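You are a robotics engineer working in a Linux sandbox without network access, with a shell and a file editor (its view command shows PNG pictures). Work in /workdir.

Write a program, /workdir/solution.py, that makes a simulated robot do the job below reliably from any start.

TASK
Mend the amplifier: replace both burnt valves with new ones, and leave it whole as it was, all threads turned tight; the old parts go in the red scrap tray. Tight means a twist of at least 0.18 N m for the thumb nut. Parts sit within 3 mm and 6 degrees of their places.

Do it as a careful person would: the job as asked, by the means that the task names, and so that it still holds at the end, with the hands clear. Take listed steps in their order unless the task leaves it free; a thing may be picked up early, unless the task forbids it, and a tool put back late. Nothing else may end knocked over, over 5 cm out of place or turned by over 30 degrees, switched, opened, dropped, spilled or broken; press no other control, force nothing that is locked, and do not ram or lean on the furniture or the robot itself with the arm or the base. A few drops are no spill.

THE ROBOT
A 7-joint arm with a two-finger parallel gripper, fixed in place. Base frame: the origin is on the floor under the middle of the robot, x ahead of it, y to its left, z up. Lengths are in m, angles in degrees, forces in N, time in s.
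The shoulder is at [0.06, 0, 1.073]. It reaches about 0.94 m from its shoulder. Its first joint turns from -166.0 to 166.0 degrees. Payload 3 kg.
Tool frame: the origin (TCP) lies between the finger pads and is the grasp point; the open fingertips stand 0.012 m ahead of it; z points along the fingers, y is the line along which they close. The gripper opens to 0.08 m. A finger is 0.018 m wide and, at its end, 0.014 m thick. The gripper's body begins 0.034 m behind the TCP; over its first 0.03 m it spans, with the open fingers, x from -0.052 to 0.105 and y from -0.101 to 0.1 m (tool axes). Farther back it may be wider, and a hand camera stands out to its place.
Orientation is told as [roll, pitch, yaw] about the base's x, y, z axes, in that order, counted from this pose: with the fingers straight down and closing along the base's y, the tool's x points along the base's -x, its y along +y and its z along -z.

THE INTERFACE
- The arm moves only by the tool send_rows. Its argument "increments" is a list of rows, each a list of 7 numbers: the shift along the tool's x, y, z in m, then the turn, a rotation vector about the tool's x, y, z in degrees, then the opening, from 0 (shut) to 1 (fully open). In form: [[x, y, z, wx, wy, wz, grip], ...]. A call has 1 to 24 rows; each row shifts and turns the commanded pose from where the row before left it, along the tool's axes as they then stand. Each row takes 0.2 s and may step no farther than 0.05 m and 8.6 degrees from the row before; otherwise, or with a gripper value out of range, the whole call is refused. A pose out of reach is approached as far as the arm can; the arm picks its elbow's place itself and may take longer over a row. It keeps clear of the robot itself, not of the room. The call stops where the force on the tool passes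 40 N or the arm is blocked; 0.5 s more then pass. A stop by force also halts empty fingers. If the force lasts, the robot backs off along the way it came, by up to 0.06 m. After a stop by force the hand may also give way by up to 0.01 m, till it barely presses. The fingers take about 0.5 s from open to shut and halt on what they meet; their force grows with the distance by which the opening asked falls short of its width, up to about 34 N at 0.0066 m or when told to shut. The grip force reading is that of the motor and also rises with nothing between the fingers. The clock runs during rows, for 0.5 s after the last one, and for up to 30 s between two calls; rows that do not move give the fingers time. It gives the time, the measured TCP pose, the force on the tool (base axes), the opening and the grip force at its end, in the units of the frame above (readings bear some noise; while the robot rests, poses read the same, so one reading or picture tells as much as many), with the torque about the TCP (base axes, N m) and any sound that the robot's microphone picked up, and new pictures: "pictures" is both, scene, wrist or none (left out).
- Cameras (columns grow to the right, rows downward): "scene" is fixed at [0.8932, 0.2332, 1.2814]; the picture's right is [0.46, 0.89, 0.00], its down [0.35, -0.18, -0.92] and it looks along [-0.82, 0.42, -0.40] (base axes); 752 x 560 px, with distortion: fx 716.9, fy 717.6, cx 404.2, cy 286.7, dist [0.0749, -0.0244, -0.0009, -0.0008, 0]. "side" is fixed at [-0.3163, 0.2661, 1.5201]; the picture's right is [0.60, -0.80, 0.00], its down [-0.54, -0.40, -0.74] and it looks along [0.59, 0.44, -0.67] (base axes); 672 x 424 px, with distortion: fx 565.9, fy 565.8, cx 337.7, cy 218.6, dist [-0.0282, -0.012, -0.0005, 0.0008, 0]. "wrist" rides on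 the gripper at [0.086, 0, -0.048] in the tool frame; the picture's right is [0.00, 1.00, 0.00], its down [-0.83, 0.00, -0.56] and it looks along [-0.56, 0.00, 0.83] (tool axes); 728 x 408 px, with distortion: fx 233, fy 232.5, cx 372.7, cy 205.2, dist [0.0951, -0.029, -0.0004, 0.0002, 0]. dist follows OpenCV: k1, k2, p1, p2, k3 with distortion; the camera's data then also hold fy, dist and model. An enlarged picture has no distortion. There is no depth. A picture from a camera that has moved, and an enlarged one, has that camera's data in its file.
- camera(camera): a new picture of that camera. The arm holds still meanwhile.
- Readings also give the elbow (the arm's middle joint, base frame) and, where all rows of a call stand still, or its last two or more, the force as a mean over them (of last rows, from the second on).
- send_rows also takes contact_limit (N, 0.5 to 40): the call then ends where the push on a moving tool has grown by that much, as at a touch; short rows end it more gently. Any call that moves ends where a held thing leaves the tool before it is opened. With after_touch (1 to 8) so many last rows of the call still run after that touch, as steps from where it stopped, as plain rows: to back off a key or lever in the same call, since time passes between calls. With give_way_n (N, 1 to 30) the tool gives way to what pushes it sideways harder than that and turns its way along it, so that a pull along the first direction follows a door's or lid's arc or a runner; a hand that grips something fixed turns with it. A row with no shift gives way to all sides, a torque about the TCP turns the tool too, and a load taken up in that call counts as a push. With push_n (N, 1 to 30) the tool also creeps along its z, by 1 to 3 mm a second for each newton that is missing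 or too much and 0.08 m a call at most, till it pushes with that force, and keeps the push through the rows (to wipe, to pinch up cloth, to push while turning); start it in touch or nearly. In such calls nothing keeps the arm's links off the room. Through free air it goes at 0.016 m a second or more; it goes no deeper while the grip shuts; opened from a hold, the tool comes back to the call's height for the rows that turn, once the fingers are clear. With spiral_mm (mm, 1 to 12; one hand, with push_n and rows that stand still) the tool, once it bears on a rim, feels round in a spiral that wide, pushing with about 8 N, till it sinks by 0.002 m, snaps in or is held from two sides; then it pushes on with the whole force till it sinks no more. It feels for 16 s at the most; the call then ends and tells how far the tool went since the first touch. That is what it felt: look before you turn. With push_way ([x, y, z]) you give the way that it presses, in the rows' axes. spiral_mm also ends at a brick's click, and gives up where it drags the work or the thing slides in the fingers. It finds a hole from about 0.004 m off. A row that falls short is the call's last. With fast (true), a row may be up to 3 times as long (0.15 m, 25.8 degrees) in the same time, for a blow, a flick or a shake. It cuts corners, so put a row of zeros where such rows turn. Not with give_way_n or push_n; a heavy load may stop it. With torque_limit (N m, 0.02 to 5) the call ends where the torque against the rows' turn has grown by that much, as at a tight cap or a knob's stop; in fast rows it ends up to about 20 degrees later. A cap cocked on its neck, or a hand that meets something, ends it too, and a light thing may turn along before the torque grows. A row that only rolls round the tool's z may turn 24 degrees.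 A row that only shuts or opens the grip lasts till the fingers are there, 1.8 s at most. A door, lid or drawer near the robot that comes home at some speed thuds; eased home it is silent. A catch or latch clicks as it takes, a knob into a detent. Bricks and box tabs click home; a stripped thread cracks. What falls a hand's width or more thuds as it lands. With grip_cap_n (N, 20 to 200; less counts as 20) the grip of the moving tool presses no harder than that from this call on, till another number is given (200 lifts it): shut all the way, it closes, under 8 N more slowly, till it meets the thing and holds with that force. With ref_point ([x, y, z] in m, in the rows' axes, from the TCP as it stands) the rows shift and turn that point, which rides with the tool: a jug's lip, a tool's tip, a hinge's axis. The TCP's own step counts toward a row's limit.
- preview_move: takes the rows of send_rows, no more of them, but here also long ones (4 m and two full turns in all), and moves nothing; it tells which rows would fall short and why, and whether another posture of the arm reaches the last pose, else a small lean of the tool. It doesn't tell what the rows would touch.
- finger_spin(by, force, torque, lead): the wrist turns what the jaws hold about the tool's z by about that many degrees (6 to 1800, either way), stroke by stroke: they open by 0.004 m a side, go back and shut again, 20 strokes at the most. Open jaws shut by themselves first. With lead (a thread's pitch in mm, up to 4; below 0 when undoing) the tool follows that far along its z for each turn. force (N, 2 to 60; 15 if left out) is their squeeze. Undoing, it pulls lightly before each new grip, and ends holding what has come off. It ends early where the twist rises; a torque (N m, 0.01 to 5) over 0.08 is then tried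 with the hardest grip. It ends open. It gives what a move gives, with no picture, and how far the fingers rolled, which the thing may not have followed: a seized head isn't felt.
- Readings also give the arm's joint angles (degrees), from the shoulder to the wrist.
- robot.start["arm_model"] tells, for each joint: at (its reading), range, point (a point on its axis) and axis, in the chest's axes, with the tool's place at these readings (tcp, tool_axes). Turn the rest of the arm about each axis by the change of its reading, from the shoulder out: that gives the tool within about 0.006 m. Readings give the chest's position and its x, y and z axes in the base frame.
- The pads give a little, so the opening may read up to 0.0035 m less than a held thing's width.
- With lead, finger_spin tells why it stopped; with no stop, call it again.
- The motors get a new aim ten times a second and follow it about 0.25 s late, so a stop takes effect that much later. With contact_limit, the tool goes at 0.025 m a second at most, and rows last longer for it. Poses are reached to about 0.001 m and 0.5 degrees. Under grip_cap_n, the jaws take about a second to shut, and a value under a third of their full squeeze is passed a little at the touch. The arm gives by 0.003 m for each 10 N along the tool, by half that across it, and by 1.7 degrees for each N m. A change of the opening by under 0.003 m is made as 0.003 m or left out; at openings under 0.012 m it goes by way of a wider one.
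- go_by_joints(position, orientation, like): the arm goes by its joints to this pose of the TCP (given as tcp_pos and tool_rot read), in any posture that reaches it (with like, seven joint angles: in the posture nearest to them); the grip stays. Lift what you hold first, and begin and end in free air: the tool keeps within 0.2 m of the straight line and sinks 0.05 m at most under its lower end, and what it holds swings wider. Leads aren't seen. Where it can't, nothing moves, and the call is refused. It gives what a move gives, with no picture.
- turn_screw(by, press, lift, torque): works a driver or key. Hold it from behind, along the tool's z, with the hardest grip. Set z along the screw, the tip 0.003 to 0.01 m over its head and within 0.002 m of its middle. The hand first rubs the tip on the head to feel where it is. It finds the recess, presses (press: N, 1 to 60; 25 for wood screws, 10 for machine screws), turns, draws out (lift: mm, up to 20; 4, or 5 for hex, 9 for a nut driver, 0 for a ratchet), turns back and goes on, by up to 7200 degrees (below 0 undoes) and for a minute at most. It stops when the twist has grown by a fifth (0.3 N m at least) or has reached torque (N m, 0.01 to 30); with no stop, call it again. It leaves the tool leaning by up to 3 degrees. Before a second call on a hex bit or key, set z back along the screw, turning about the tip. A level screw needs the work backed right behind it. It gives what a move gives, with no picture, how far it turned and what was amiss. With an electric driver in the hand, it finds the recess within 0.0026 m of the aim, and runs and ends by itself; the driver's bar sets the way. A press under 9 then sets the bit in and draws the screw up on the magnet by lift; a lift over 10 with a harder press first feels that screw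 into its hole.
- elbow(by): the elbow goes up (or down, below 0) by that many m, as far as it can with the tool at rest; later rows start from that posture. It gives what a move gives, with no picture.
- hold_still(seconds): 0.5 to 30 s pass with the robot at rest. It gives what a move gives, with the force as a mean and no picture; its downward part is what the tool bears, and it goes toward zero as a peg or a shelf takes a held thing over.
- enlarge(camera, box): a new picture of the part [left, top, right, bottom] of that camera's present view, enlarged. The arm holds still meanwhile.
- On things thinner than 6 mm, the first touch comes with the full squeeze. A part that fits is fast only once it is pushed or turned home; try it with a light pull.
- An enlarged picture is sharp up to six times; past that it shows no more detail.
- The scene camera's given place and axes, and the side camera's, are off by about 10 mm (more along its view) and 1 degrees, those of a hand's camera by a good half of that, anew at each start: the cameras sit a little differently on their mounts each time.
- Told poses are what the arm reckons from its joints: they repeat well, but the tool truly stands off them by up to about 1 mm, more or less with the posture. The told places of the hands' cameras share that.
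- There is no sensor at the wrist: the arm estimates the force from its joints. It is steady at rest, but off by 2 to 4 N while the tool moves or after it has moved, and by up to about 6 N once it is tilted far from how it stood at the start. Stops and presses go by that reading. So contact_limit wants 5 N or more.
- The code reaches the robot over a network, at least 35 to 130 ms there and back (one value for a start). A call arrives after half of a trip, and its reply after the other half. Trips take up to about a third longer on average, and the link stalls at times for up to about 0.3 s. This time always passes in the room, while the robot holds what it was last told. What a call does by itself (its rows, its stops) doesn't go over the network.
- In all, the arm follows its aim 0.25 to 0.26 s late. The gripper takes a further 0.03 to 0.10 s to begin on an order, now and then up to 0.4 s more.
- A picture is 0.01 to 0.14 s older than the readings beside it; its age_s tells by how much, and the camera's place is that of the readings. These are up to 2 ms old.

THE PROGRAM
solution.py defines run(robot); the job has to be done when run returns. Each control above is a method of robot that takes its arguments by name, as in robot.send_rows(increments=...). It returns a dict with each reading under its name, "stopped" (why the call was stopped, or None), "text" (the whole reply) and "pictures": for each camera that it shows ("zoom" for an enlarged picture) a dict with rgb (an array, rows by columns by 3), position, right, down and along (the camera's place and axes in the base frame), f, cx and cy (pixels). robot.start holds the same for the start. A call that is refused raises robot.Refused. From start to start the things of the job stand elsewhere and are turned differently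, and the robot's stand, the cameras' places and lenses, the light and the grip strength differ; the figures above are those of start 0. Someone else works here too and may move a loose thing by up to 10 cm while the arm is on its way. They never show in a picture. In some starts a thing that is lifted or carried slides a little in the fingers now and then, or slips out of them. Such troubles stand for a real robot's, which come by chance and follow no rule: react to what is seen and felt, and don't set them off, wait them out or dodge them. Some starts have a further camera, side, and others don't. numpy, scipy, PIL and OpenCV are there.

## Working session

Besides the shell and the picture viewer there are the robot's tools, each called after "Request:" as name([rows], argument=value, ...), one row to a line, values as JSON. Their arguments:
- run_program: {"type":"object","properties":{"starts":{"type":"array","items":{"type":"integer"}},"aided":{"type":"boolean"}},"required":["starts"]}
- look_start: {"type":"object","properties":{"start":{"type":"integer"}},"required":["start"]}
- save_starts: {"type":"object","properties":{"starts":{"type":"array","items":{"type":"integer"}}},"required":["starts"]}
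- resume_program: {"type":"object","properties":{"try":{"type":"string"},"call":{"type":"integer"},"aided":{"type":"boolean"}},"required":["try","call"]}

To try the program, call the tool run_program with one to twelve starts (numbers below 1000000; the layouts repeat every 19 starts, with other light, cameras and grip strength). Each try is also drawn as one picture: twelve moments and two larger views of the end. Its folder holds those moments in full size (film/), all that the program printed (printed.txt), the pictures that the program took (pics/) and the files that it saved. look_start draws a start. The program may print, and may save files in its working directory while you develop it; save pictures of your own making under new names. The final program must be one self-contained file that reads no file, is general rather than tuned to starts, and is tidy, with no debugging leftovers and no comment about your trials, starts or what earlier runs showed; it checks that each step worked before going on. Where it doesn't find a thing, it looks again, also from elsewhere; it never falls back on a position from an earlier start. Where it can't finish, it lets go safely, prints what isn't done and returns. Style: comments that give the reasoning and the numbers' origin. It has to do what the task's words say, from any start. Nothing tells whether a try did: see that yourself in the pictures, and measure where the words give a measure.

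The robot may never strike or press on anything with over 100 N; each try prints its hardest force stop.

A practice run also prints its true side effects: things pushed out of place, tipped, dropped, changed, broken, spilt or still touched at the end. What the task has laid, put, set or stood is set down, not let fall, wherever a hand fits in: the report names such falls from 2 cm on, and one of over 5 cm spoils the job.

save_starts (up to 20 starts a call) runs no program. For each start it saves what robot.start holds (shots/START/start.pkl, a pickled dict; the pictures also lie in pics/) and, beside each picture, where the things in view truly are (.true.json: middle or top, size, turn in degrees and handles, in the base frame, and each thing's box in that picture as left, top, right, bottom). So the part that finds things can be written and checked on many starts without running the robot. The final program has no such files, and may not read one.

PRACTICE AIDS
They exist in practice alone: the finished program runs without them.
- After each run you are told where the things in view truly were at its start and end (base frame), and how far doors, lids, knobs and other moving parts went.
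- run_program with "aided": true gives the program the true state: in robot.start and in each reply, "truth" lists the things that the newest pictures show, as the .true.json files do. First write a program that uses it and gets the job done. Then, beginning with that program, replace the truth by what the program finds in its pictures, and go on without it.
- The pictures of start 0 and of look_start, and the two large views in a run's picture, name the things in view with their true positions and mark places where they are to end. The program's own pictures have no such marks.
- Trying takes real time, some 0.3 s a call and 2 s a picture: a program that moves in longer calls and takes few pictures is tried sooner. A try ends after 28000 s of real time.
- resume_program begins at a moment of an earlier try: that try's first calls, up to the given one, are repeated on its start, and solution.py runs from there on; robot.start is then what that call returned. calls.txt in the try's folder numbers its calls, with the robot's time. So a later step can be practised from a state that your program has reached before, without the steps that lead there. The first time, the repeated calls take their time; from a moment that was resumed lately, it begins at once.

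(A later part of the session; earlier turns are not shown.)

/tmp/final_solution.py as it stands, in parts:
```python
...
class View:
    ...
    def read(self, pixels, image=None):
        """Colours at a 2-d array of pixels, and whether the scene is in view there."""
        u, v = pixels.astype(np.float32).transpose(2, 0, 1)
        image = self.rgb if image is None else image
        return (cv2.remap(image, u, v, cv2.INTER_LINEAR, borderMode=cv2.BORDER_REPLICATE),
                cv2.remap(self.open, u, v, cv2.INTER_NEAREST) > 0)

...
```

```bash
cd /workdir/dev; for i in $(seq 56); do pgrep -f mock.py >/dev/null || break; sleep 10; done; cat /tmp/m0.txt /tmp/m1.txt | cut -c1-260
```

```text
0 OK 45s 155calls >nut c2 L0 >bar c1 L0 >old0 c4 L29 z44 >old1 c4 L29 z44 >new0 c7 L1 end (75,-145) >new0 c3 L21 >new0 c3 L9 z44 >new1 c13 L32 end ! (75,-145) >new1 c3 L21 >new1 c3 L9 z43 MISS2 >bar c1 L0 >nut c1 L0
2 OK 45s 148calls >nut c2 L0 >bar c1 L0 >old0 c3 L39 z44 >old1 c4 L29 z44 MISS1 >new1 c7 L1 end (105,-145) >new1 c4 L21 >new1 c3 L9 z44 >new0 c13 L28 ! (105,-145) >new0 c5 L21 B-12/21 >new0 c3 L0 z44 >bar c1 L0 >nut c1 L0
4 OK 45s 151calls >nut c2 L0 >bar c3 L0 >old0 c4 L39 z44 >old1 c5 L29 z50 >new0 c10 L6 (120,-115) >new0 c6 L21 B-10/23 >new0 c3 L9 z44 >new1 c13 L16 end (105,-100) >new1 c6 L21 B-5/23 >new1 c3 L0 z44 >bar c1 L0 >nut c1 L0
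6 OK 39s 167calls >nut c2 L0 >bar c1 L0 >old0 c4 L39 z44 >old1 c5 L19 z44 >new1 c7 L1 (90,-115) >new1 c5 L21 B-19/39 OVER1 MISS1 >new1 c2 L10 z43 OVER1 OVER1 BYJOINTS >new0 c8 L1 end (105,-145) B19/5 >new0 c6 L21 B-23/39 MISS2 >new0 c3 L9 z44 >bar c1 L0 >nut c
8 OK 43s 156calls >nut c2 L0 >bar c2 L0 >old0 c3 L39 z50 >old1 c4 L29 z44 >new0 c3 L1 (90,-144) >new0 c3 L21 B10/20 >new0 c3 L0 z44 >new1 c7 L12 (90,-144) >new1 c3 L21 B10/20 >new1 c3 L9 z44 >bar c1 L0 >nut c1 L0
10 OK 41s 149calls >nut c2 L0 >bar c1 L0 >old0 c4 L39 z44 >old1 c5 L19 z44 >new1 c3 L1 (74,-130) >new1 c3 L21 B10/66 >new1 c3 L9 z44 >new0 c10 L1 end (74,-130) >new0 c3 L21 B10/66 >new0 c2 L9 z43 >bar c1 L0 >nut c2 L0
12 OK 70s 171calls >nut c2 L0 >bar c2 L0 B39/8 >old0 c4 L29 z44 >old1 c4 L19 z44 >new1 c8 L1 end (74,-130) B48/10 >new1 c5 L21 B-10/35 >new1 c2 L9 z43 >holder c5 L0 ! (270,5) >new0 c12 L8 end ! (105,-115) >new0 c5 L21 B-19/56 >new0 c3 L9 z44 >bar c1 L0 B8/39 >
14 OK 33s 149calls >nut c2 L0 >bar c2 L0 >old0 c4 L39 z50 >old1 c5 L29 z50 >new0 c6 L1 end (75,-144) >new0 c4 L21 B9/30 >new0 c2 L19 z44 >new1 c12 L23 end (75,-144) >new1 c4 L21 B9/30 >new1 c3 L9 z44 >bar c1 L0 >nut c1 L0
16 OK 29s 136calls >nut c2 L0 >bar c2 L0 >old0 c4 L29 z44 >old1 c5 L29 z44 B10/54 >new1 c9 L11 >new1 c2 L9 z43 >new0 c7 L1 end (90,-145) >new0 c5 L21 B-20/40 >new0 c3 L9 z44 >bar c1 L0 >nut c1 L0
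18 OK 39s 151calls >nut c2 L0 >bar c2 L0 >old0 c3 L39 z44 >old1 c5 L29 z50 >new1 c2 L11 (105,-144) >new1 c5 L21 >new1 c3 L9 z44 >new0 c11 L24 end ! (105,-144) >new0 c5 L21 >new0 c2 L9 z43 >bar c1 L0 >nut c1 L0
1 OK 102s 179calls >nut c2 L0 >bar c2 L0 >old0 c4 L29 z44 >old1 c4 L39 z44 B11/83 >new1 c3 L1 (90,-144) >new1 c3 L21 >new1 c3 L9 z44 >holder c15 L7 ! (15,-129) >nut c4 L0 >new0 c12 L18 (120,-145) >new0 c4 L11 B4/20 >new0 c3 L9 z44 >bar c1 L0 >nut c1 L0 >holder
3 OK 40s 153calls >nut c2 L0 >bar c2 L0 B39/9 >old0 c4 L39 z44 >old1 c6 L29 z44 B8/52 >new1 c8 L1 (105,-130) B55/7 >new1 c5 L21 B-23/32 >new1 c3 L9 z44 >new0 c15 L21 end ! (90,-129) B22/6 >new0 c5 L21 B7/32 >new0 c3 L19 z44 >bar c1 L0 B9/39 >nut c1 L0
5 OK 37s 152calls >nut c2 L0 >bar c1 L0 >old0 c4 L29 z44 >old1 c4 L19 z44 >new0 c6 L1 (90,-115) >new0 c6 L21 B-4/17 >new0 c2 L19 z44 >new1 c9 L1 end (74,-130) >new1 c5 L21 B-17/17 >new1 c3 L9 z44 >bar c1 L0 FAST21 >nut c2 L0
7 OK 17s 112calls >nut c2 L0 >bar c2 L0 >old0 c4 L39 z44 >old1 c5 L19 z44 >new1 c2 L9 z43 >new0 c8 L11 B6/33 >new0 c3 L9 z44 >bar c1 L0 >nut c2 L0
9 OK 39s 151calls >nut c2 L0 >bar c1 L0 >old0 c4 L39 z44 >old1 c4 L19 z44 >new1 c6 L1 (104,-130) >new1 c7 L21 B-21/18 MISS6 FAST20 >new1 c2 L19 z44 >new0 c8 L1 end (74,-130) >new0 c5 L21 B-17/58 >new0 c3 L9 z44 >bar c1 L0 >nut c2 L0
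11 OK 50s 137calls >nut c2 L0 >bar c1 L0 >old0 c4 L39 z44 >old1 c4 L19 z44 >new1 c3 L12 (75,-130) >new1 c5 L21 B8/26 >new1 c3 L9 z44 >new0 c7 L13 >new0 c2 L10 z43 >bar c1 L0 >nut c2 L0
13 OK 49s 150calls >nut c2 L0 >bar c2 L0 >old0 c4 L39 z44 >old1 c5 L19 z44 >new1 c11 L1 end (75,-144) B21/3 >new1 c7 L11 B-6/27 >new1 c3 L9 z43 >new0 c12 L10 end (75,-144) B53/4 >new0 c6 L11 B-6/48 >new0 c3 L9 z44 >bar c1 L0 >nut c2 L0
15 OK 52s 174calls >nut c2 L0 >bar c1 L0 >old0 c4 L39 z44 >old1 c5 L19 z50 >new1 c8 L8 end (90,-145) >new1 c5 L21 B0/40 >new1 c2 L9 z43 FAST20 >holder c6 L0 (345,5) >new0 c6 L12 (90,-130) >new0 c3 L21 >new0 c3 L9 z44 >bar c1 L0 >nut c2 L0 >holder c0 L0 (237,22
17 OK 35s 154calls >nut c2 L0 >bar c2 L0 B35/11 >old0 c4 L39 z44 FAST21 >old1 c5 L19 z44 FAST27 >new0 c13 L8 end (105,-144) B16/0 >new0 c8 L11 B-13/36 MISS3 >new0 c3 L9 z44 >new1 c12 L1 end (105,-144) B25/0 >new1 c7 L11 B-13/67 MISS1 >new1 c3 L9 z44 >bar c1 L0
```

```bash
cd /workdir/dev; python3 final.py; cp /tmp/final_solution.py v10/final_solution.py; cp /tmp/final_solution.py ../solution.py; wc -l ../solution.py; python3 -c "import ast;ast.parse(open('/workdir/solution.py').read())"; grep -n "say(\|#DEV\|_tb\|open(" ../solution.py
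```

```text
unused local deck_outlines {'eye'}
unused local nut_face_outlines {'eye'}
unused local holder_outlines {'eye'}
unused local card_outlines {'eye'}
unused local score {'yaw'}
unused local score {'yaw'}
unused local score {'yaw'}
2647 lines
2646 ../solution.py
```

Request:
run_program(starts=[700,701,702,703,704,705,706,707,708,709,710,711])

```text
start 700: the program ran to its end; ended at 868 s after 277 calls; force stops 0; side effects: none; picture: runs/053_start700/film.png
truly, at the start (base frame, m): retainer bar middle [0.456, 0.513, 0.874], turned -45.0 degrees; power valve middle [0.676, 0.294, 0.755], turned -146.0 degrees; power valve middle [0.757, 0.295, 0.755], turned -4.0 degrees; thumb nut middle [0.456, 0.513, 0.885], turned -45.0 degrees; burnt valve middle [0.429, 0.54, 0.829], turned -45.0 degrees; burnt valve middle [0.483, 0.486, 0.829], turned -45.0 degrees; red scrap tray top [0.573, 0.239, 0.744], turned 126.0 degrees
truly, at the end (base frame, m): retainer bar middle [0.457, 0.512, 0.874], turned -45.0 degrees; power valve middle [0.483, 0.486, 0.829], turned -45.0 degrees; power valve middle [0.429, 0.539, 0.829], turned -45.0 degrees; thumb nut middle [0.456, 0.512, 0.885], turned -86.0 degrees; burnt valve middle [0.604, 0.212, 0.76], turned -56.0 degrees; burnt valve middle [0.543, 0.253, 0.76], turned 83.0 degrees; red scrap tray top [0.573, 0.239, 0.744], turned 126.0 degrees; scrap tray middle [0.573, 0.239, 0.756], turned -54.0 degrees; switch washer middle [0.655, 0.112, 0.756], turned -46.0 degrees; small pickup ring middle [0.723, 0.114, 0.757], turned 44.0 degrees; valve holder middle [0.683, 0.373, 0.752], turned -46.0 degrees; switch nut middle [0.69, 0.075, 0.758], turned -46.0 degrees; large pickup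 ring middle [0.772, 0.161, 0.757], turned 44.0 degrees; parts board middle [0.781, 0.17, 0.749], turned -46.0 degrees; switch tip middle [0.721, 0.043, 0.756], turned -46.0 degrees; bridge pickup middle [0.823, 0.21, 0.761], turned 44.0 degrees
The amplifier is mended.

start 701: the program ran to its end; ended at 863 s after 273 calls; force stops 0; side effects: none; picture: runs/053_start701/film.png
truly, at the start (base frame, m): retainer bar middle [0.244, 0.513, 0.874], turned -45.0 degrees; power valve middle [0.547, 0.352, 0.756], turned -159.0 degrees; power valve middle [0.533, 0.286, 0.756], turned 107.0 degrees; thumb nut middle [0.244, 0.513, 0.885], turned -45.0 degrees; burnt valve middle [0.217, 0.54, 0.829], turned -45.0 degrees; burnt valve middle [0.271, 0.486, 0.829], turned -45.0 degrees; red scrap tray top [0.362, 0.249, 0.744], turned 148.0 degrees; amplifier chassis middle [0.269, 0.537, 0.815], turned -45.0 degrees; leaflet middle [0.498, 0.582, 0.882], turned -45.0 degrees
truly, at the end (base frame, m): retainer bar middle [0.244, 0.513, 0.874], turned -45.0 degrees; power valve middle [0.217, 0.539, 0.829], turned -46.0 degrees; power valve middle [0.271, 0.486, 0.829], turned -46.0 degrees; thumb nut middle [0.244, 0.512, 0.885], turned -58.0 degrees; burnt valve middle [0.332, 0.241, 0.76], turned -126.0 degrees; burnt valve middle [0.399, 0.228, 0.76], turned 111.0 degrees; red scrap tray top [0.362, 0.249, 0.744], turned 148.0 degrees; scrap tray middle [0.362, 0.249, 0.756], turned -32.0 degrees; valve holder middle [0.47, 0.347, 0.752], turned -46.0 degrees; switch washer middle [0.453, 0.093, 0.756], turned -45.0 degrees; small pickup ring middle [0.521, 0.097, 0.757], turned 45.0 degrees; large pickup ring middle [0.569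, 0.145, 0.757], turned 45.0 degrees; switch nut middle [0.489, 0.057, 0.758], turned -45.0 degrees; parts board middle [0.578, 0.153, 0.749], turned -45.0 degrees; bridge pickup middle [0.619, 0.194, 0.761], turned 45.0 degrees; switch tip middle [0.52, 0.025, 0.756], turned -45.0 degrees
The amplifier is mended.

start 702: the program ran to its end; ended at 957 s after 294 calls; force stops 0; side effects: none; picture: runs/053_start702/film.png
truly, at the start (base frame, m): retainer bar middle [0.562, 0.548, 0.874], turned -45.0 degrees; power valve middle [0.819, 0.386, 0.756], turned -159.0 degrees; power valve middle [0.546, 0.44, 0.755], turned -64.0 degrees; thumb nut middle [0.562, 0.548, 0.885], turned -45.0 degrees; burnt valve middle [0.535, 0.575, 0.829], turned -45.0 degrees; burnt valve middle [0.589, 0.521, 0.829], turned -45.0 degrees; red scrap tray top [0.704, 0.261, 0.744], turned 138.0 degrees
truly, at the end (base frame, m): retainer bar middle [0.562, 0.548, 0.874], turned -45.0 degrees; power valve middle [0.535, 0.575, 0.829], turned -43.0 degrees; power valve middle [0.589, 0.521, 0.829], turned -43.0 degrees; thumb nut middle [0.562, 0.548, 0.885], turned -103.0 degrees; burnt valve middle [0.67, 0.26, 0.759], turned 43.0 degrees; burnt valve middle [0.726, 0.267, 0.76], turned 50.0 degrees; red scrap tray top [0.704, 0.261, 0.744], turned 138.0 degrees; scrap tray middle [0.704, 0.261, 0.756], turned -42.0 degrees; valve holder middle [0.816, 0.328, 0.752], turned -40.0 degrees; switch washer middle [0.771, 0.129, 0.756], turned -45.0 degrees; small pickup ring middle [0.839, 0.132, 0.757], turned 45.0 degrees; large pickup ring middle [0.887, 0.18, 0.757], turned 45.0 degrees; parts board middle [0.896, 0.189, 0.749], turned -45.0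 degrees; switch nut middle [0.808, 0.092, 0.758], turned -45.0 degrees; bridge pickup middle [0.937, 0.23, 0.761], turned 45.0 degrees; switch tip middle [0.839, 0.061, 0.756], turned -45.0 degrees
new 0: it slipped out of the fingers
The amplifier is mended.

start 703: the program ran to its end; ended at 962 s after 308 calls; force stops 0; side effects: none; picture: runs/053_start703/film.png
truly, at the start (base frame, m): retainer bar middle [0.06, 0.685, 0.874], turned 0.0 degrees; power valve middle [0.316, 0.687, 0.755], turned 76.0 degrees; power valve middle [0.37, 0.802, 0.755], turned 82.0 degrees; thumb nut middle [0.06, 0.685, 0.885], turned 0.0 degrees; burnt valve middle [0.022, 0.685, 0.829], turned 0.0 degrees; burnt valve middle [0.098, 0.685, 0.829], turned 0.0 degrees; red scrap tray top [0.327, 0.574, 0.744], turned 173.0 degrees; scrap tray middle [0.327, 0.574, 0.756], turned -7.0 degrees
truly, at the end (base frame, m): retainer bar middle [0.061, 0.685, 0.874], turned 0.0 degrees; power valve middle [0.098, 0.685, 0.829], turned 2.0 degrees; power valve middle [0.022, 0.685, 0.829], turned 1.0 degrees; thumb nut middle [0.06, 0.685, 0.885], turned -7.0 degrees; burnt valve middle [0.369, 0.566, 0.76], turned -9.0 degrees; burnt valve middle [0.284, 0.583, 0.76], turned 40.0 degrees; red scrap tray top [0.327, 0.574, 0.744], turned 173.0 degrees; scrap tray middle [0.327, 0.574, 0.756], turned -7.0 degrees; valve holder middle [0.348, 0.723, 0.752], turned -1.0 degrees; switch washer middle [0.504, 0.536, 0.756], turned 0.0 degrees; small pickup ring middle [0.55, 0.587, 0.757], turned 90.0 degrees; switch nut middle [0.556, 0.536, 0.758], turned 0.0 degrees; large pickup ring middle [0.55, 0.655, 0.757], turned 90.0 degrees; parts board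 middle [0.55, 0.667, 0.749], turned 0.0 degrees; amplifier chassis middle [0.06, 0.72, 0.815], turned 0.0 degrees; bridge pickup middle [0.55, 0.725, 0.761], turned 90.0 degrees
The amplifier is mended.

start 704: the program ran to its end; ended at 898 s after 284 calls; force stops 0; side effects: none; picture: runs/053_start704/film.png
truly, at the start (base frame, m): retainer bar middle [0.562, 0.477, 0.874], turned -45.0 degrees; power valve middle [0.88, 0.284, 0.755], turned 129.0 degrees; power valve middle [0.796, 0.255, 0.755], turned 36.0 degrees; thumb nut middle [0.562, 0.477, 0.885], turned -45.0 degrees; burnt valve middle [0.535, 0.504, 0.829], turned -45.0 degrees; burnt valve middle [0.589, 0.45, 0.829], turned -45.0 degrees; red scrap tray top [0.693, 0.179, 0.744], turned 140.0 degrees
truly, at the end (base frame, m): retainer bar middle [0.562, 0.477, 0.874], turned -45.0 degrees; power valve middle [0.535, 0.504, 0.829], turned -45.0 degrees; power valve middle [0.589, 0.45, 0.829], turned -44.0 degrees; thumb nut middle [0.562, 0.477, 0.885], turned -64.0 degrees; burnt valve middle [0.728, 0.158, 0.76], turned -42.0 degrees; burnt valve middle [0.656, 0.2, 0.76], turned -37.0 degrees; red scrap tray top [0.693, 0.179, 0.744], turned 140.0 degrees; scrap tray middle [0.693, 0.179, 0.756], turned -40.0 degrees; switch washer middle [0.771, 0.058, 0.756], turned -45.0 degrees; small pickup ring middle [0.839, 0.062, 0.757], turned 45.0 degrees; large pickup ring middle [0.887, 0.11, 0.757], turned 45.0 degrees; switch nut middle [0.808, 0.021, 0.758], turned -45.0 degrees; valve holder middle [0.791, 0.345, 0.752], turned -59.0 degrees; parts board middle [0.896, 0.118, 0.749], turned -45.0 degrees; bridge pickup middle [0.937, 0.159, 0.761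], turned 45.0 degrees; switch tip middle [0.839, -0.01, 0.756], turned -45.0 degrees
The amplifier is mended.

start 705: the program ran to its end; ended at 919 s after 283 calls; force stops 0; side effects: none; picture: runs/053_start705/film.png
truly, at the start (base frame, m): retainer bar middle [0.785, 0.09, 0.874], turned -90.0 degrees; power valve middle [0.881, -0.281, 0.755], turned 75.0 degrees; power valve middle [0.786, -0.24, 0.755], turned -9.0 degrees; thumb nut middle [0.785, 0.09, 0.885], turned -90.0 degrees; burnt valve middle [0.785, 0.128, 0.829], turned -90.0 degrees; burnt valve middle [0.785, 0.052, 0.829], turned -90.0 degrees; red scrap tray top [0.683, -0.224, 0.744], turned 94.0 degrees
truly, at the end (base frame, m): retainer bar middle [0.785, 0.091, 0.874], turned -90.0 degrees; power valve middle [0.785, 0.052, 0.829], turned -91.0 degrees; power valve middle [0.785, 0.128, 0.829], turned -89.0 degrees; thumb nut middle [0.785, 0.09, 0.885], turned -149.0 degrees; burnt valve middle [0.683, -0.185, 0.76], turned -88.0 degrees; burnt valve middle [0.683, -0.264, 0.76], turned -83.0 degrees; red scrap tray top [0.683, -0.224, 0.744], turned 94.0 degrees; scrap tray middle [0.683, -0.224, 0.756], turned -86.0 degrees; switch washer middle [0.636, -0.354, 0.756], turned -90.0 degrees; valve holder middle [0.839, -0.196, 0.752], turned -89.0 degrees; small pickup ring middle [0.687, -0.4, 0.757], turned 0.0 degrees; switch nut middle [0.636, -0.406, 0.758], turned -90.0 degrees; large pickup ring middle [0.755, -0.4, 0.757], turned 0.0 degrees; parts board middle [0.767, -0.4, 0.749], turned -90.0 degrees; switch tip middle [0.636, -0.45, 0.756], turned -90.0 degrees; bridge pickup middle [0.825, -0.4, 0.761], turned 0.0 degrees
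The amplifier is mended.

start 706: the program ran to its end; ended at 953 s after 300 calls; force stops 0; side effects: none; picture: runs/053_start706/film.png
truly, at the start (base frame, m): retainer bar middle [0.456, 0.442, 0.874], turned -45.0 degrees; power valve middle [0.66, 0.26, 0.756], turned 34.0 degrees; power valve middle [0.758, 0.252, 0.755], turned 114.0 degrees; thumb nut middle [0.456, 0.442, 0.885], turned -45.0 degrees; burnt valve middle [0.429, 0.469, 0.829], turned -45.0 degrees; burnt valve middle [0.483, 0.415, 0.829], turned -45.0 degrees; red scrap tray top [0.571, 0.171, 0.744], turned 119.0 degrees
truly, at the end (base frame, m): retainer bar middle [0.457, 0.442, 0.874], turned -45.0 degrees; power valve middle [0.483, 0.415, 0.829], turned -46.0 degrees; power valve middle [0.429, 0.469, 0.829], turned -44.0 degrees; thumb nut middle [0.456, 0.442, 0.885], turned -85.0 degrees; burnt valve middle [0.597, 0.134, 0.76], turned 121.0 degrees; burnt valve middle [0.548, 0.177, 0.76], turned 119.0 degrees; red scrap tray top [0.571, 0.171, 0.744], turned 119.0 degrees; scrap tray middle [0.571, 0.171, 0.756], turned -61.0 degrees; switch washer middle [0.665, 0.023, 0.756], turned -45.0 degrees; valve holder middle [0.67, 0.29, 0.752], turned -41.0 degrees; small pickup ring middle [0.733, 0.026, 0.757], turned 45.0 degrees; switch nut middle [0.701, -0.014, 0.758], turned -45.0 degrees; large pickup ring middle [0.781, 0.074, 0.757], turned 45.0 degrees; parts board middle [0.79, 0.083, 0.749], turned -45.0 degrees; switch tip middle [0.733, -0.045, 0.756], turned -45.0 degrees; bridge pickup middle [0.831, 0.124, 0.761], turned 45.0 degrees
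bar: it slipped out of the fingers
The amplifier is mended.

start 707: the program ran to its end; ended at 875 s after 275 calls; force stops 0; side effects: none; picture: runs/053_start707/film.png
truly, at the start (base frame, m): retainer bar middle [0.527, 0.513, 0.874], turned -45.0 degrees; power valve middle [0.433, 0.475, 0.755], turned 170.0 degrees; power valve middle [0.83, 0.349, 0.755], turned -147.0 degrees; thumb nut middle [0.527, 0.513, 0.885], turned -45.0 degrees; burnt valve middle [0.5, 0.54, 0.829], turned -45.0 degrees; burnt valve middle [0.554, 0.486, 0.829], turned -45.0 degrees; red scrap tray top [0.628, 0.25, 0.744], turned 141.0 degrees
truly, at the end (base frame, m): retainer bar middle [0.527, 0.513, 0.874], turned -45.0 degrees; power valve middle [0.5, 0.54, 0.829], turned -45.0 degrees; power valve middle [0.554, 0.486, 0.829], turned -46.0 degrees; thumb nut middle [0.527, 0.513, 0.885], turned -114.0 degrees; burnt valve middle [0.662, 0.226, 0.76], turned -42.0 degrees; burnt valve middle [0.593, 0.27, 0.76], turned -36.0 degrees; red scrap tray top [0.628, 0.25, 0.744], turned 141.0 degrees; scrap tray middle [0.628, 0.25, 0.756], turned -39.0 degrees; valve holder middle [0.758, 0.355, 0.752], turned -45.0 degrees; switch washer middle [0.735, 0.093, 0.756], turned -45.0 degrees; small pickup ring middle [0.804, 0.097, 0.757], turned 45.0 degrees; large pickup ring middle [0.852, 0.145, 0.757], turned 45.0 degrees; switch nut middle [0.772, 0.057, 0.758], turned -45.0 degrees; parts board middle [0.861, 0.153, 0.749], turned -45.0 degrees; bridge pickup middle [0.902, 0.194, 0.761], turned 45.0 degrees; switch tip middle [0.803, 0.025, 0.756], turned -45.0 degrees
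The amplifier is mended.

start 708: the program ran to its end; ended at 935 s after 294 calls; force stops 0; side effects: none; picture: runs/053_start708/film.png
truly, at the start (base frame, m): retainer bar middle [0.103, 0.654, 0.874], turned -45.0 degrees; power valve middle [0.431, 0.473, 0.755], turned -153.0 degrees; power valve middle [0.38, 0.536, 0.755], turned -4.0 degrees; thumb nut middle [0.103, 0.654, 0.885], turned -45.0 degrees; burnt valve middle [0.076, 0.681, 0.829], turned -45.0 degrees; burnt valve middle [0.129, 0.627, 0.829], turned -45.0 degrees; red scrap tray top [0.217, 0.366, 0.744], turned 140.0 degrees; scrap tray middle [0.217, 0.366, 0.756], turned -40.0 degrees; valve holder middle [0.327, 0.498, 0.752], turned -45.0 degrees; switch washer middle [0.311, 0.235, 0.756], turned -45.0 degrees; large pickup ring middle [0.428, 0.286, 0.757], turned 45.0 degrees; small pickup ring middle [0.38, 0.238, 0.757], turned 45.0 degrees; bridge pickup middle [0.477, 0.336, 0.761], turned 45.0 degrees; switch nut middle [0.348, 0.198, 0.758], turned -45.0 degrees; parts board middle [0.436, 0.295, 0.749], turned -45.0 degrees; leaflet middle [0.351, 0.725, 0.882], turned -45.0 degrees
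truly, at the end (base frame, m): retainer bar middle [0.102, 0.654, 0.874], turned -45.0 degrees; power valve middle [0.076, 0.681, 0.829], turned -47.0 degrees; power valve middle [0.129, 0.627, 0.829], turned -46.0 degrees; thumb nut middle [0.102, 0.654, 0.885], turned -100.0 degrees; burnt valve middle [0.182, 0.389, 0.76], turned 148.0 degrees; burnt valve middle [0.247, 0.338, 0.76], turned 131.0 degrees; red scrap tray top [0.217, 0.366, 0.744], turned 140.0 degrees; scrap tray middle [0.217, 0.366, 0.756], turned -40.0 degrees; switch washer middle [0.311, 0.235, 0.756], turned -45.0 degrees; valve holder middle [0.326, 0.498, 0.752], turned -45.0 degrees; small pickup ring middle [0.38, 0.238, 0.757], turned 45.0 degrees; switch nut middle [0.348, 0.198, 0.758], turned -45.0 degrees; large pickup ring middle [0.428, 0.286, 0.757], turned 45.0 degrees; parts board middle [0.436, 0.295, 0.749], turned -45.0 degrees; switch tip middle [0.379, 0.167, 0.756], turned -45.0 degrees; bridge pickup middle [0.477, 0.336, 0.761], turned 45.0 degrees
new 1: a finger met something on its way down
The amplifier is mended.

start 709: the program ran to its end; ended at 926 s after 293 calls; force stops 0; side effects: none; picture: runs/053_start709/film.png
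truly, at the start (base frame, m): retainer bar middle [0.244, 0.583, 0.874], turned -45.0 degrees; power valve middle [0.444, 0.376, 0.755], turned -141.0 degrees; power valve middle [0.6, 0.408, 0.755], turned 115.0 degrees; thumb nut middle [0.244, 0.583, 0.885], turned -45.0 degrees; burnt valve middle [0.217, 0.61, 0.829], turned -45.0 degrees; burnt valve middle [0.271, 0.556, 0.829], turned -45.0 degrees; red scrap tray top [0.372, 0.292, 0.744], turned 137.0 degrees; switch washer middle [0.453, 0.164, 0.756], turned -45.0 degrees; scrap tray middle [0.372, 0.292, 0.756], turned -43.0 degrees; switch nut middle [0.489, 0.127, 0.758], turned -45.0 degrees; small pickup ring middle [0.521, 0.168, 0.757], turned 45.0 degrees; switch tip middle [0.52, 0.096, 0.756], turned -45.0 degrees; large pickup ring middle [0.569, 0.216, 0.757], turned 45.0 degrees; parts board middle [0.578, 0.224, 0.749], turned -45.0 degrees
truly, at the end (base frame, m): retainer bar middle [0.244, 0.583, 0.874], turned -44.0 degrees; power valve middle [0.271, 0.556, 0.829], turned -46.0 degrees; power valve middle [0.217, 0.61, 0.829], turned -46.0 degrees; thumb nut middle [0.244, 0.583, 0.885], turned 30.0 degrees; burnt valve middle [0.345, 0.281, 0.76], turned -141.0 degrees; burnt valve middle [0.401, 0.294, 0.76], turned -157.0 degrees; red scrap tray top [0.372, 0.292, 0.744], turned 137.0 degrees; scrap tray middle [0.372, 0.292, 0.756], turned -43.0 degrees; switch washer middle [0.453, 0.164, 0.756], turned -45.0 degrees; valve holder middle [0.475, 0.426, 0.752], turned -45.0 degrees; small pickup ring middle [0.521, 0.168, 0.757], turned 45.0 degrees; switch nut middle [0.489, 0.127, 0.758], turned -45.0 degrees; large pickup ring middle [0.569, 0.216, 0.757], turned 45.0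 degrees; parts board middle [0.578, 0.224, 0.749], turned -45.0 degrees; switch tip middle [0.52, 0.096, 0.756], turned -45.0 degrees; bridge pickup middle [0.619, 0.265, 0.761], turned 45.0 degrees
nut: the jaws did not shut to its width
The amplifier is mended.

start 710: the program ran to its end; ended at 735 s after 215 calls; force stops 0; side effects: none; picture: runs/053_start710/film.png
truly, at the start (base frame, m): retainer bar middle [0.315, 0.513, 0.874], turned -45.0 degrees; power valve middle [0.588, 0.299, 0.755], turned -63.0 degrees; power valve middle [0.555, 0.354, 0.793], turned -71.0 degrees; thumb nut middle [0.315, 0.513, 0.885], turned -45.0 degrees; burnt valve middle [0.288, 0.54, 0.829], turned -45.0 degrees; burnt valve middle [0.342, 0.486, 0.829], turned -45.0 degrees; red scrap tray top [0.44, 0.238, 0.744], turned 141.0 degrees; switch washer middle [0.523, 0.093, 0.756], turned -45.0 degrees; scrap tray middle [0.44, 0.238, 0.756], turned -39.0 degrees; switch nut middle [0.56, 0.057, 0.758], turned -45.0 degrees; small pickup ring middle [0.592, 0.097, 0.757], turned 45.0 degrees; switch tip middle [0.591, 0.025, 0.756], turned -45.0 degrees; large pickup ring middle [0.64, 0.145, 0.757], turned 45.0 degrees; parts board middle [0.648, 0.153, 0.749], turned -45.0 degrees
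truly, at the end (base frame, m): retainer bar middle [0.315, 0.512, 0.874], turned -45.0 degrees; power valve middle [0.341, 0.486, 0.829], turned -44.0 degrees; power valve middle [0.288, 0.539, 0.829], turned -45.0 degrees; thumb nut middle [0.315, 0.513, 0.885], turned -103.0 degrees; burnt valve middle [0.409, 0.236, 0.76], turned -131.0 degrees; burnt valve middle [0.474, 0.213, 0.76], turned 24.0 degrees; red scrap tray top [0.44, 0.238, 0.744], turned 141.0 degrees; scrap tray middle [0.44, 0.238, 0.756], turned -39.0 degrees; switch washer middle [0.523, 0.093, 0.756], turned -45.0 degrees; valve holder middle [0.544, 0.386, 0.752], turned -71.0 degrees; small pickup ring middle [0.592, 0.097, 0.757], turned 45.0 degrees; switch nut middle [0.56, 0.057, 0.758], turned -45.0 degrees; large pickup ring middle [0.64, 0.145, 0.757], turned 45.0 degrees; parts board middle [0.648, 0.153, 0.749], turned -45.0 degrees; bridge pickup middle [0.689, 0.194, 0.761], turned 45.0 degrees; switch tip middle [0.591, 0.025, 0.756], turned -45.0 degrees
The amplifier is mended.

start 711: the program ran to its end; ended at 885 s after 276 calls; force stops 0; side effects: none; picture: runs/053_start711/film.png
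truly, at the start (base frame, m): retainer bar middle [0.492, 0.548, 0.874], turned -45.0 degrees; power valve middle [0.735, 0.332, 0.755], turned 45.0 degrees; power valve middle [0.807, 0.353, 0.755], turned -171.0 degrees; thumb nut middle [0.491, 0.548, 0.885], turned -45.0 degrees; burnt valve middle [0.465, 0.575, 0.829], turned -45.0 degrees; burnt valve middle [0.518, 0.521, 0.829], turned -45.0 degrees; red scrap tray top [0.614, 0.275, 0.744], turned 129.0 degrees
truly, at the end (base frame, m): retainer bar middle [0.491, 0.548, 0.874], turned -45.0 degrees; power valve middle [0.518, 0.521, 0.829], turned -44.0 degrees; power valve middle [0.464, 0.575, 0.829], turned -43.0 degrees; thumb nut middle [0.491, 0.548, 0.885], turned -35.0 degrees; burnt valve middle [0.642, 0.246, 0.76], turned -53.0 degrees; burnt valve middle [0.588, 0.301, 0.76], turned -4.0 degrees; red scrap tray top [0.614, 0.275, 0.744], turned 129.0 degrees; scrap tray middle [0.614, 0.275, 0.756], turned -51.0 degrees; switch washer middle [0.689, 0.154, 0.756], turned -47.0 degrees; small pickup ring middle [0.758, 0.156, 0.757], turned 43.0 degrees; switch nut middle [0.725, 0.117, 0.758], turned -47.0 degrees; valve holder middle [0.719, 0.415, 0.752], turned -46.0 degrees; large pickup ring middle [0.807, 0.203, 0.757], turned 43.0 degrees; parts board middle [0.816, 0.211, 0.749], turned -47.0 degrees; switch tip middle [0.755, 0.085, 0.756], turned -47.0 degrees; bridge pickup middle [0.858, 0.251, 0.761], turned 43.0 degrees
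The amplifier is mended.
```

```bash
cd /workdir; cmp solution.py dev/v10/final_solution.py && echo same; for d in runs/053_*; do echo "$d: $(tr '\n' '|' < $d/printed.txt)"; done; ls runs/053_start706; awk 'length>120' solution.py | wc -l; grep -n -i "start [0-9]\|trial\|debug\|pickle\|open(\|truth" solution.py; sed -n 1,50p solution.py
```

```text
same
runs/053_start700: The amplifier is mended.|
runs/053_start701: The amplifier is mended.|
runs/053_start702: new 0: it slipped out of the fingers|The amplifier is mended.|
runs/053_start703: The amplifier is mended.|
runs/053_start704: The amplifier is mended.|
runs/053_start705: The amplifier is mended.|
runs/053_start706: bar: it slipped out of the fingers|The amplifier is mended.|
runs/053_start707: The amplifier is mended.|
runs/053_start708: new 1: a finger met something on its way down|The amplifier is mended.|
runs/053_start709: nut: the jaws did not shut to its width|The amplifier is mended.|
runs/053_start710: The amplifier is mended.|
runs/053_start711: The amplifier is mended.|
calls.txt
film
film.png
pics
printed.txt
solution.py
0
1727:            trials = [(pose, [0.001, 0.001, 0.004, 0, 0, 0])]
1730:            trials = [(resting("nut", level, R), [0.005, 0.005, 0, 0, 0, 0]) for R in (np.eye(3), rot_y(180))]
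1731:            trials += [(resting("nut", level, rot_z(yaw) @ rot_y(tilt)), [0.005, 0.005, 0, 0, 0, 20])
1735:                                   [0.002, 0.0015, 0.001], solids) for pose, spread in trials)
"""Mend the valve amplifier: nut and bar off, burnt valves into the tray, new ones in, bar and nut on.

The hand camera finds and measures the things, and a model of the bench made from that checks every
move. A lying new valve is first stood up in the wooden holder, where its white mark can be seen
and its dome gripped. Each step is chosen from how things stand, so the job goes on from a mishap.
"""

import contextlib
import copy
import functools
import itertools
from collections import namedtuple

import cv2
import numpy as np
from scipy import ndimage, optimize, spatial
from scipy.spatial.transform import Rotation

UP = np.array([0.0, 0.0, 1.0])
FINGERS_DOWN = np.diag([-1.0, 1.0, -1.0])      # the tool's axes at roll = pitch = yaw = 0


class GiveUp(Exception):
    """A step failed for good; the message says what was wrong."""


class NoRoom(Exception):
    """A step can't be done as things stand; another one may have to come first."""


class Mishap(Exception):
    """A step failed in a way that a fresh look at the named thing and another try may mend."""

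    def __init__(self, name, message):
        super().__init__(f"{name}: {message}")
        self.name = name


# ---------------------------------------------------------------------------------------------
# Geometry. Lengths are in m, angles in degrees. A pose is a pair (position, rotation matrix).
# ---------------------------------------------------------------------------------------------

def unit(v):
    v = np.asarray(v, float)
    return v / np.maximum(np.linalg.norm(v, axis=-1, keepdims=True), 1e-12)


def turn(axis, angle):
    return Rotation.from_rotvec(np.multiply.outer(angle, unit(axis)), degrees=True).as_matrix()
```

View /workdir/runs/053_start706/film.png

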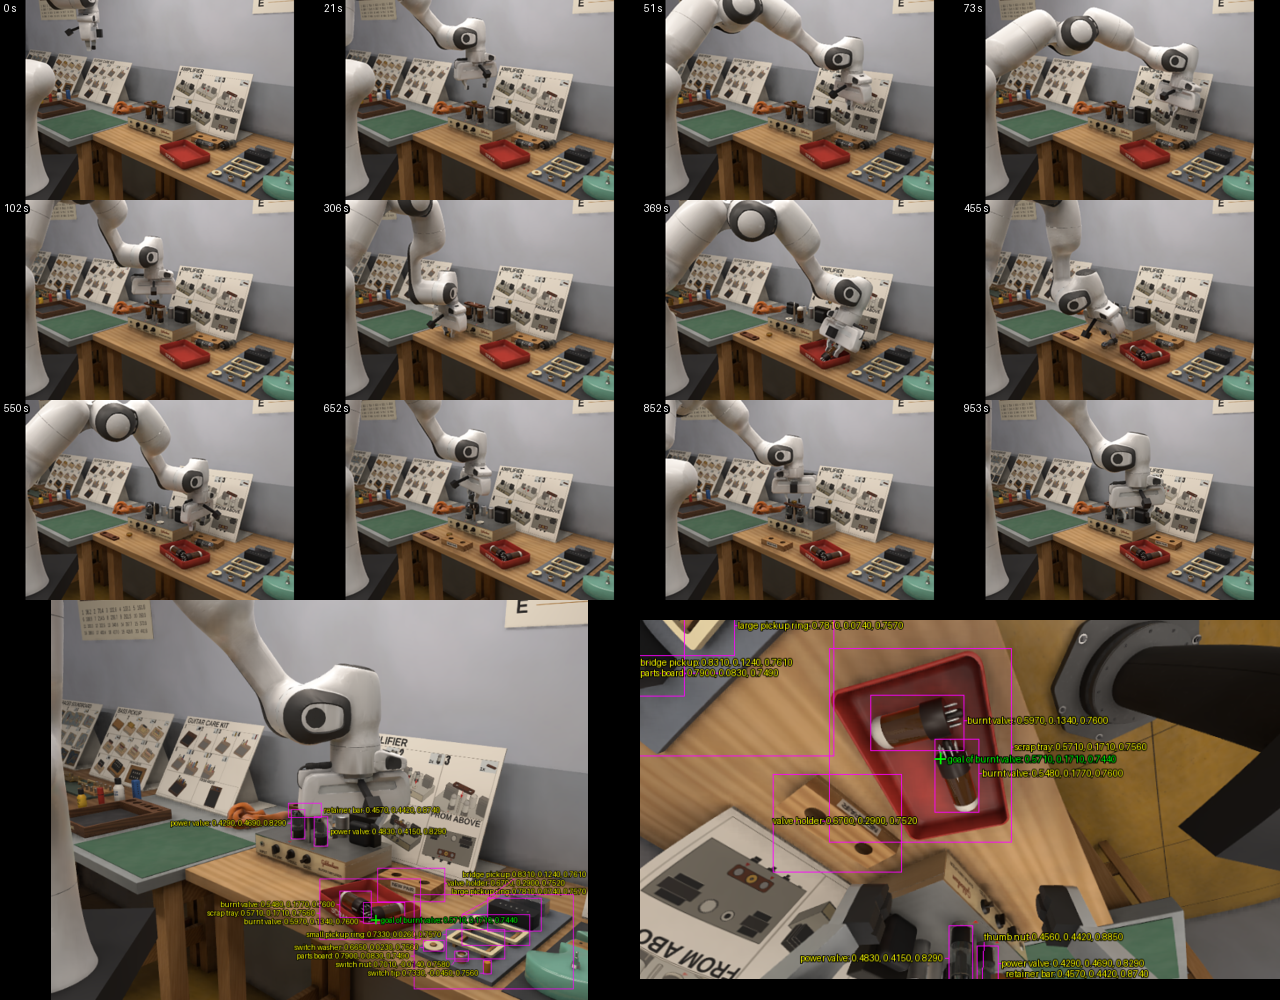

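View /workdir/runs/053_start702/film.png

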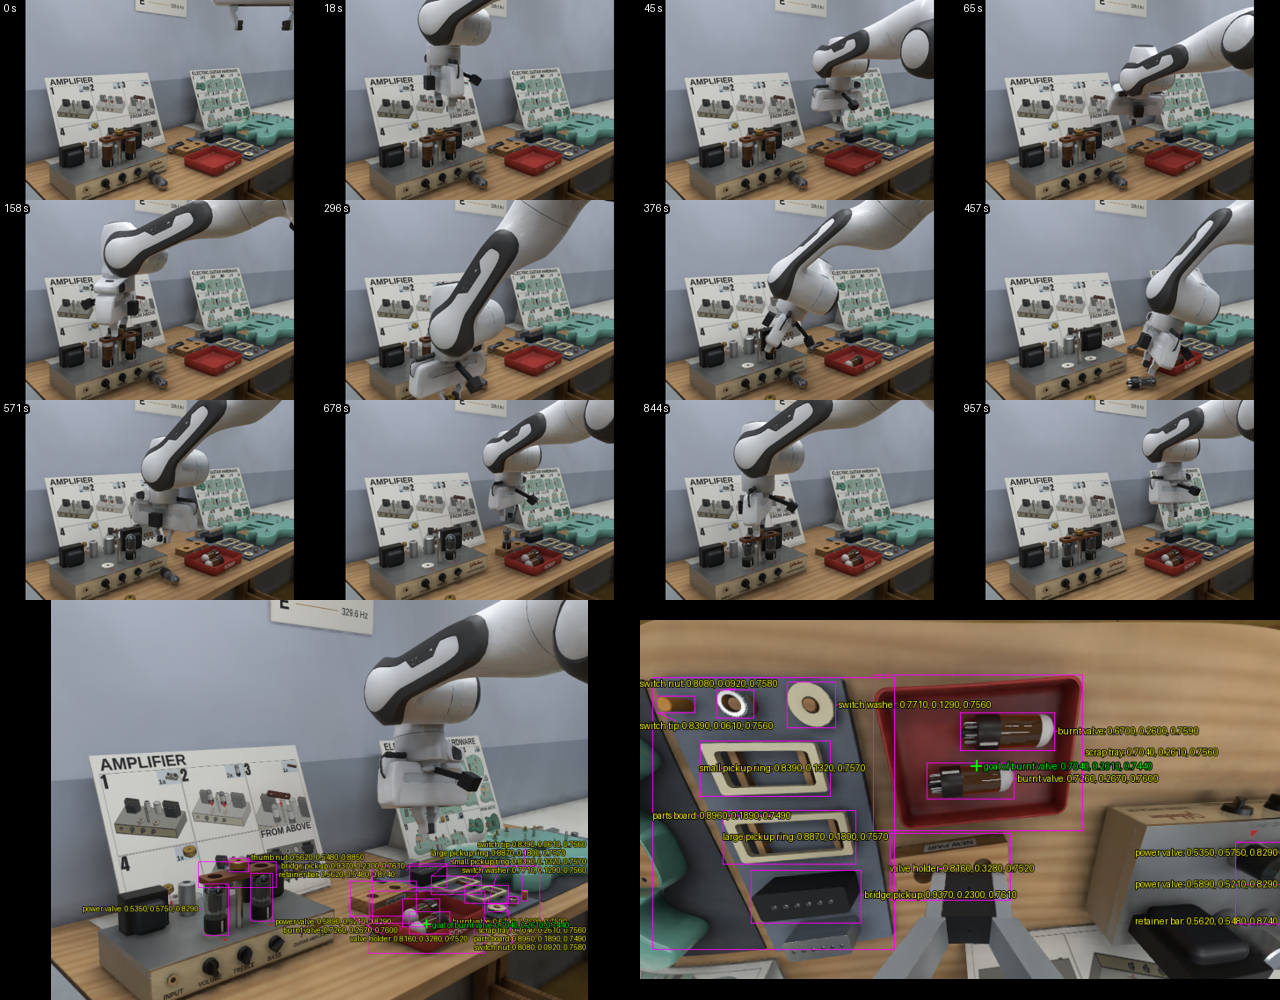

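```bash
cd /workdir; tail -32 runs/053_start709/calls.txt | cut -c1-230; echo; for d in runs/053_*; do echo "$d: $(grep -c finger_spin $d/calls.txt) spins"; done; grep -n -i "stop\|thud\|left the" runs/053_start70[2689]/calls.txt | cut -c1-220 | head -40
```

```text
262 688.0 s enlarge
263 692.6 s send_rows
264 712.5 s finger_spin
265 713.5 s send_rows
266 714.3 s send_rows
267 765.3 s finger_spin
268 766.3 s send_rows
269 767.1 s send_rows
270 818.0 s finger_spin
271 819.0 s send_rows
272 819.8 s send_rows
273 888.7 s finger_spin
274 889.8 s send_rows
275 890.6 s send_rows
276 905.1 s finger_spin
277 905.9 s send_rows
278 906.7 s send_rows
279 907.8 s hold_still
280 908.9 s hold_still
281 910.0 s hold_still
282 911.5 s send_rows
283 912.4 s send_rows
284 913.2 s send_rows
285 914.2 s send_rows
286 915.6 s send_rows
287 917.0 s send_rows
288 919.5 s send_rows
289 920.4 s send_rows
290 922.1 s send_rows
291 923.5 s send_rows
292 926.0 s send_rows
293 926.2 s enlarge

runs/053_start700: 7 spins
runs/053_start701: 7 spins
runs/053_start702: 7 spins
runs/053_start703: 7 spins
runs/053_start704: 7 spins
runs/053_start705: 7 spins
runs/053_start706: 7 spins
runs/053_start707: 7 spins
runs/053_start708: 7 spins
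runs/053_start709: 8 spins
runs/053_start710: 7 spins
runs/053_start711: 7 spins
```

View /workdir/runs/053_start709/film.png

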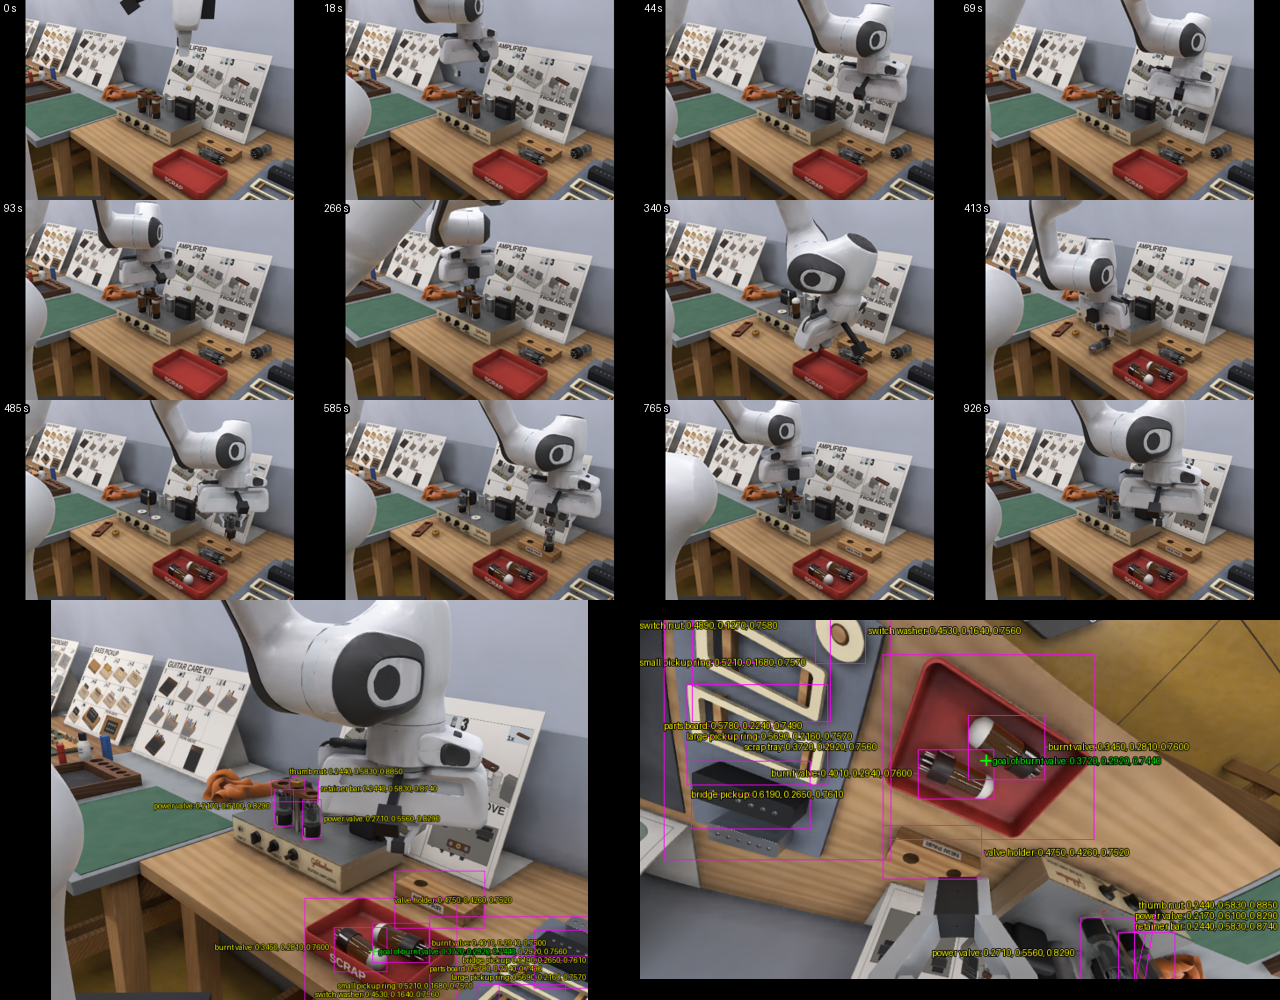

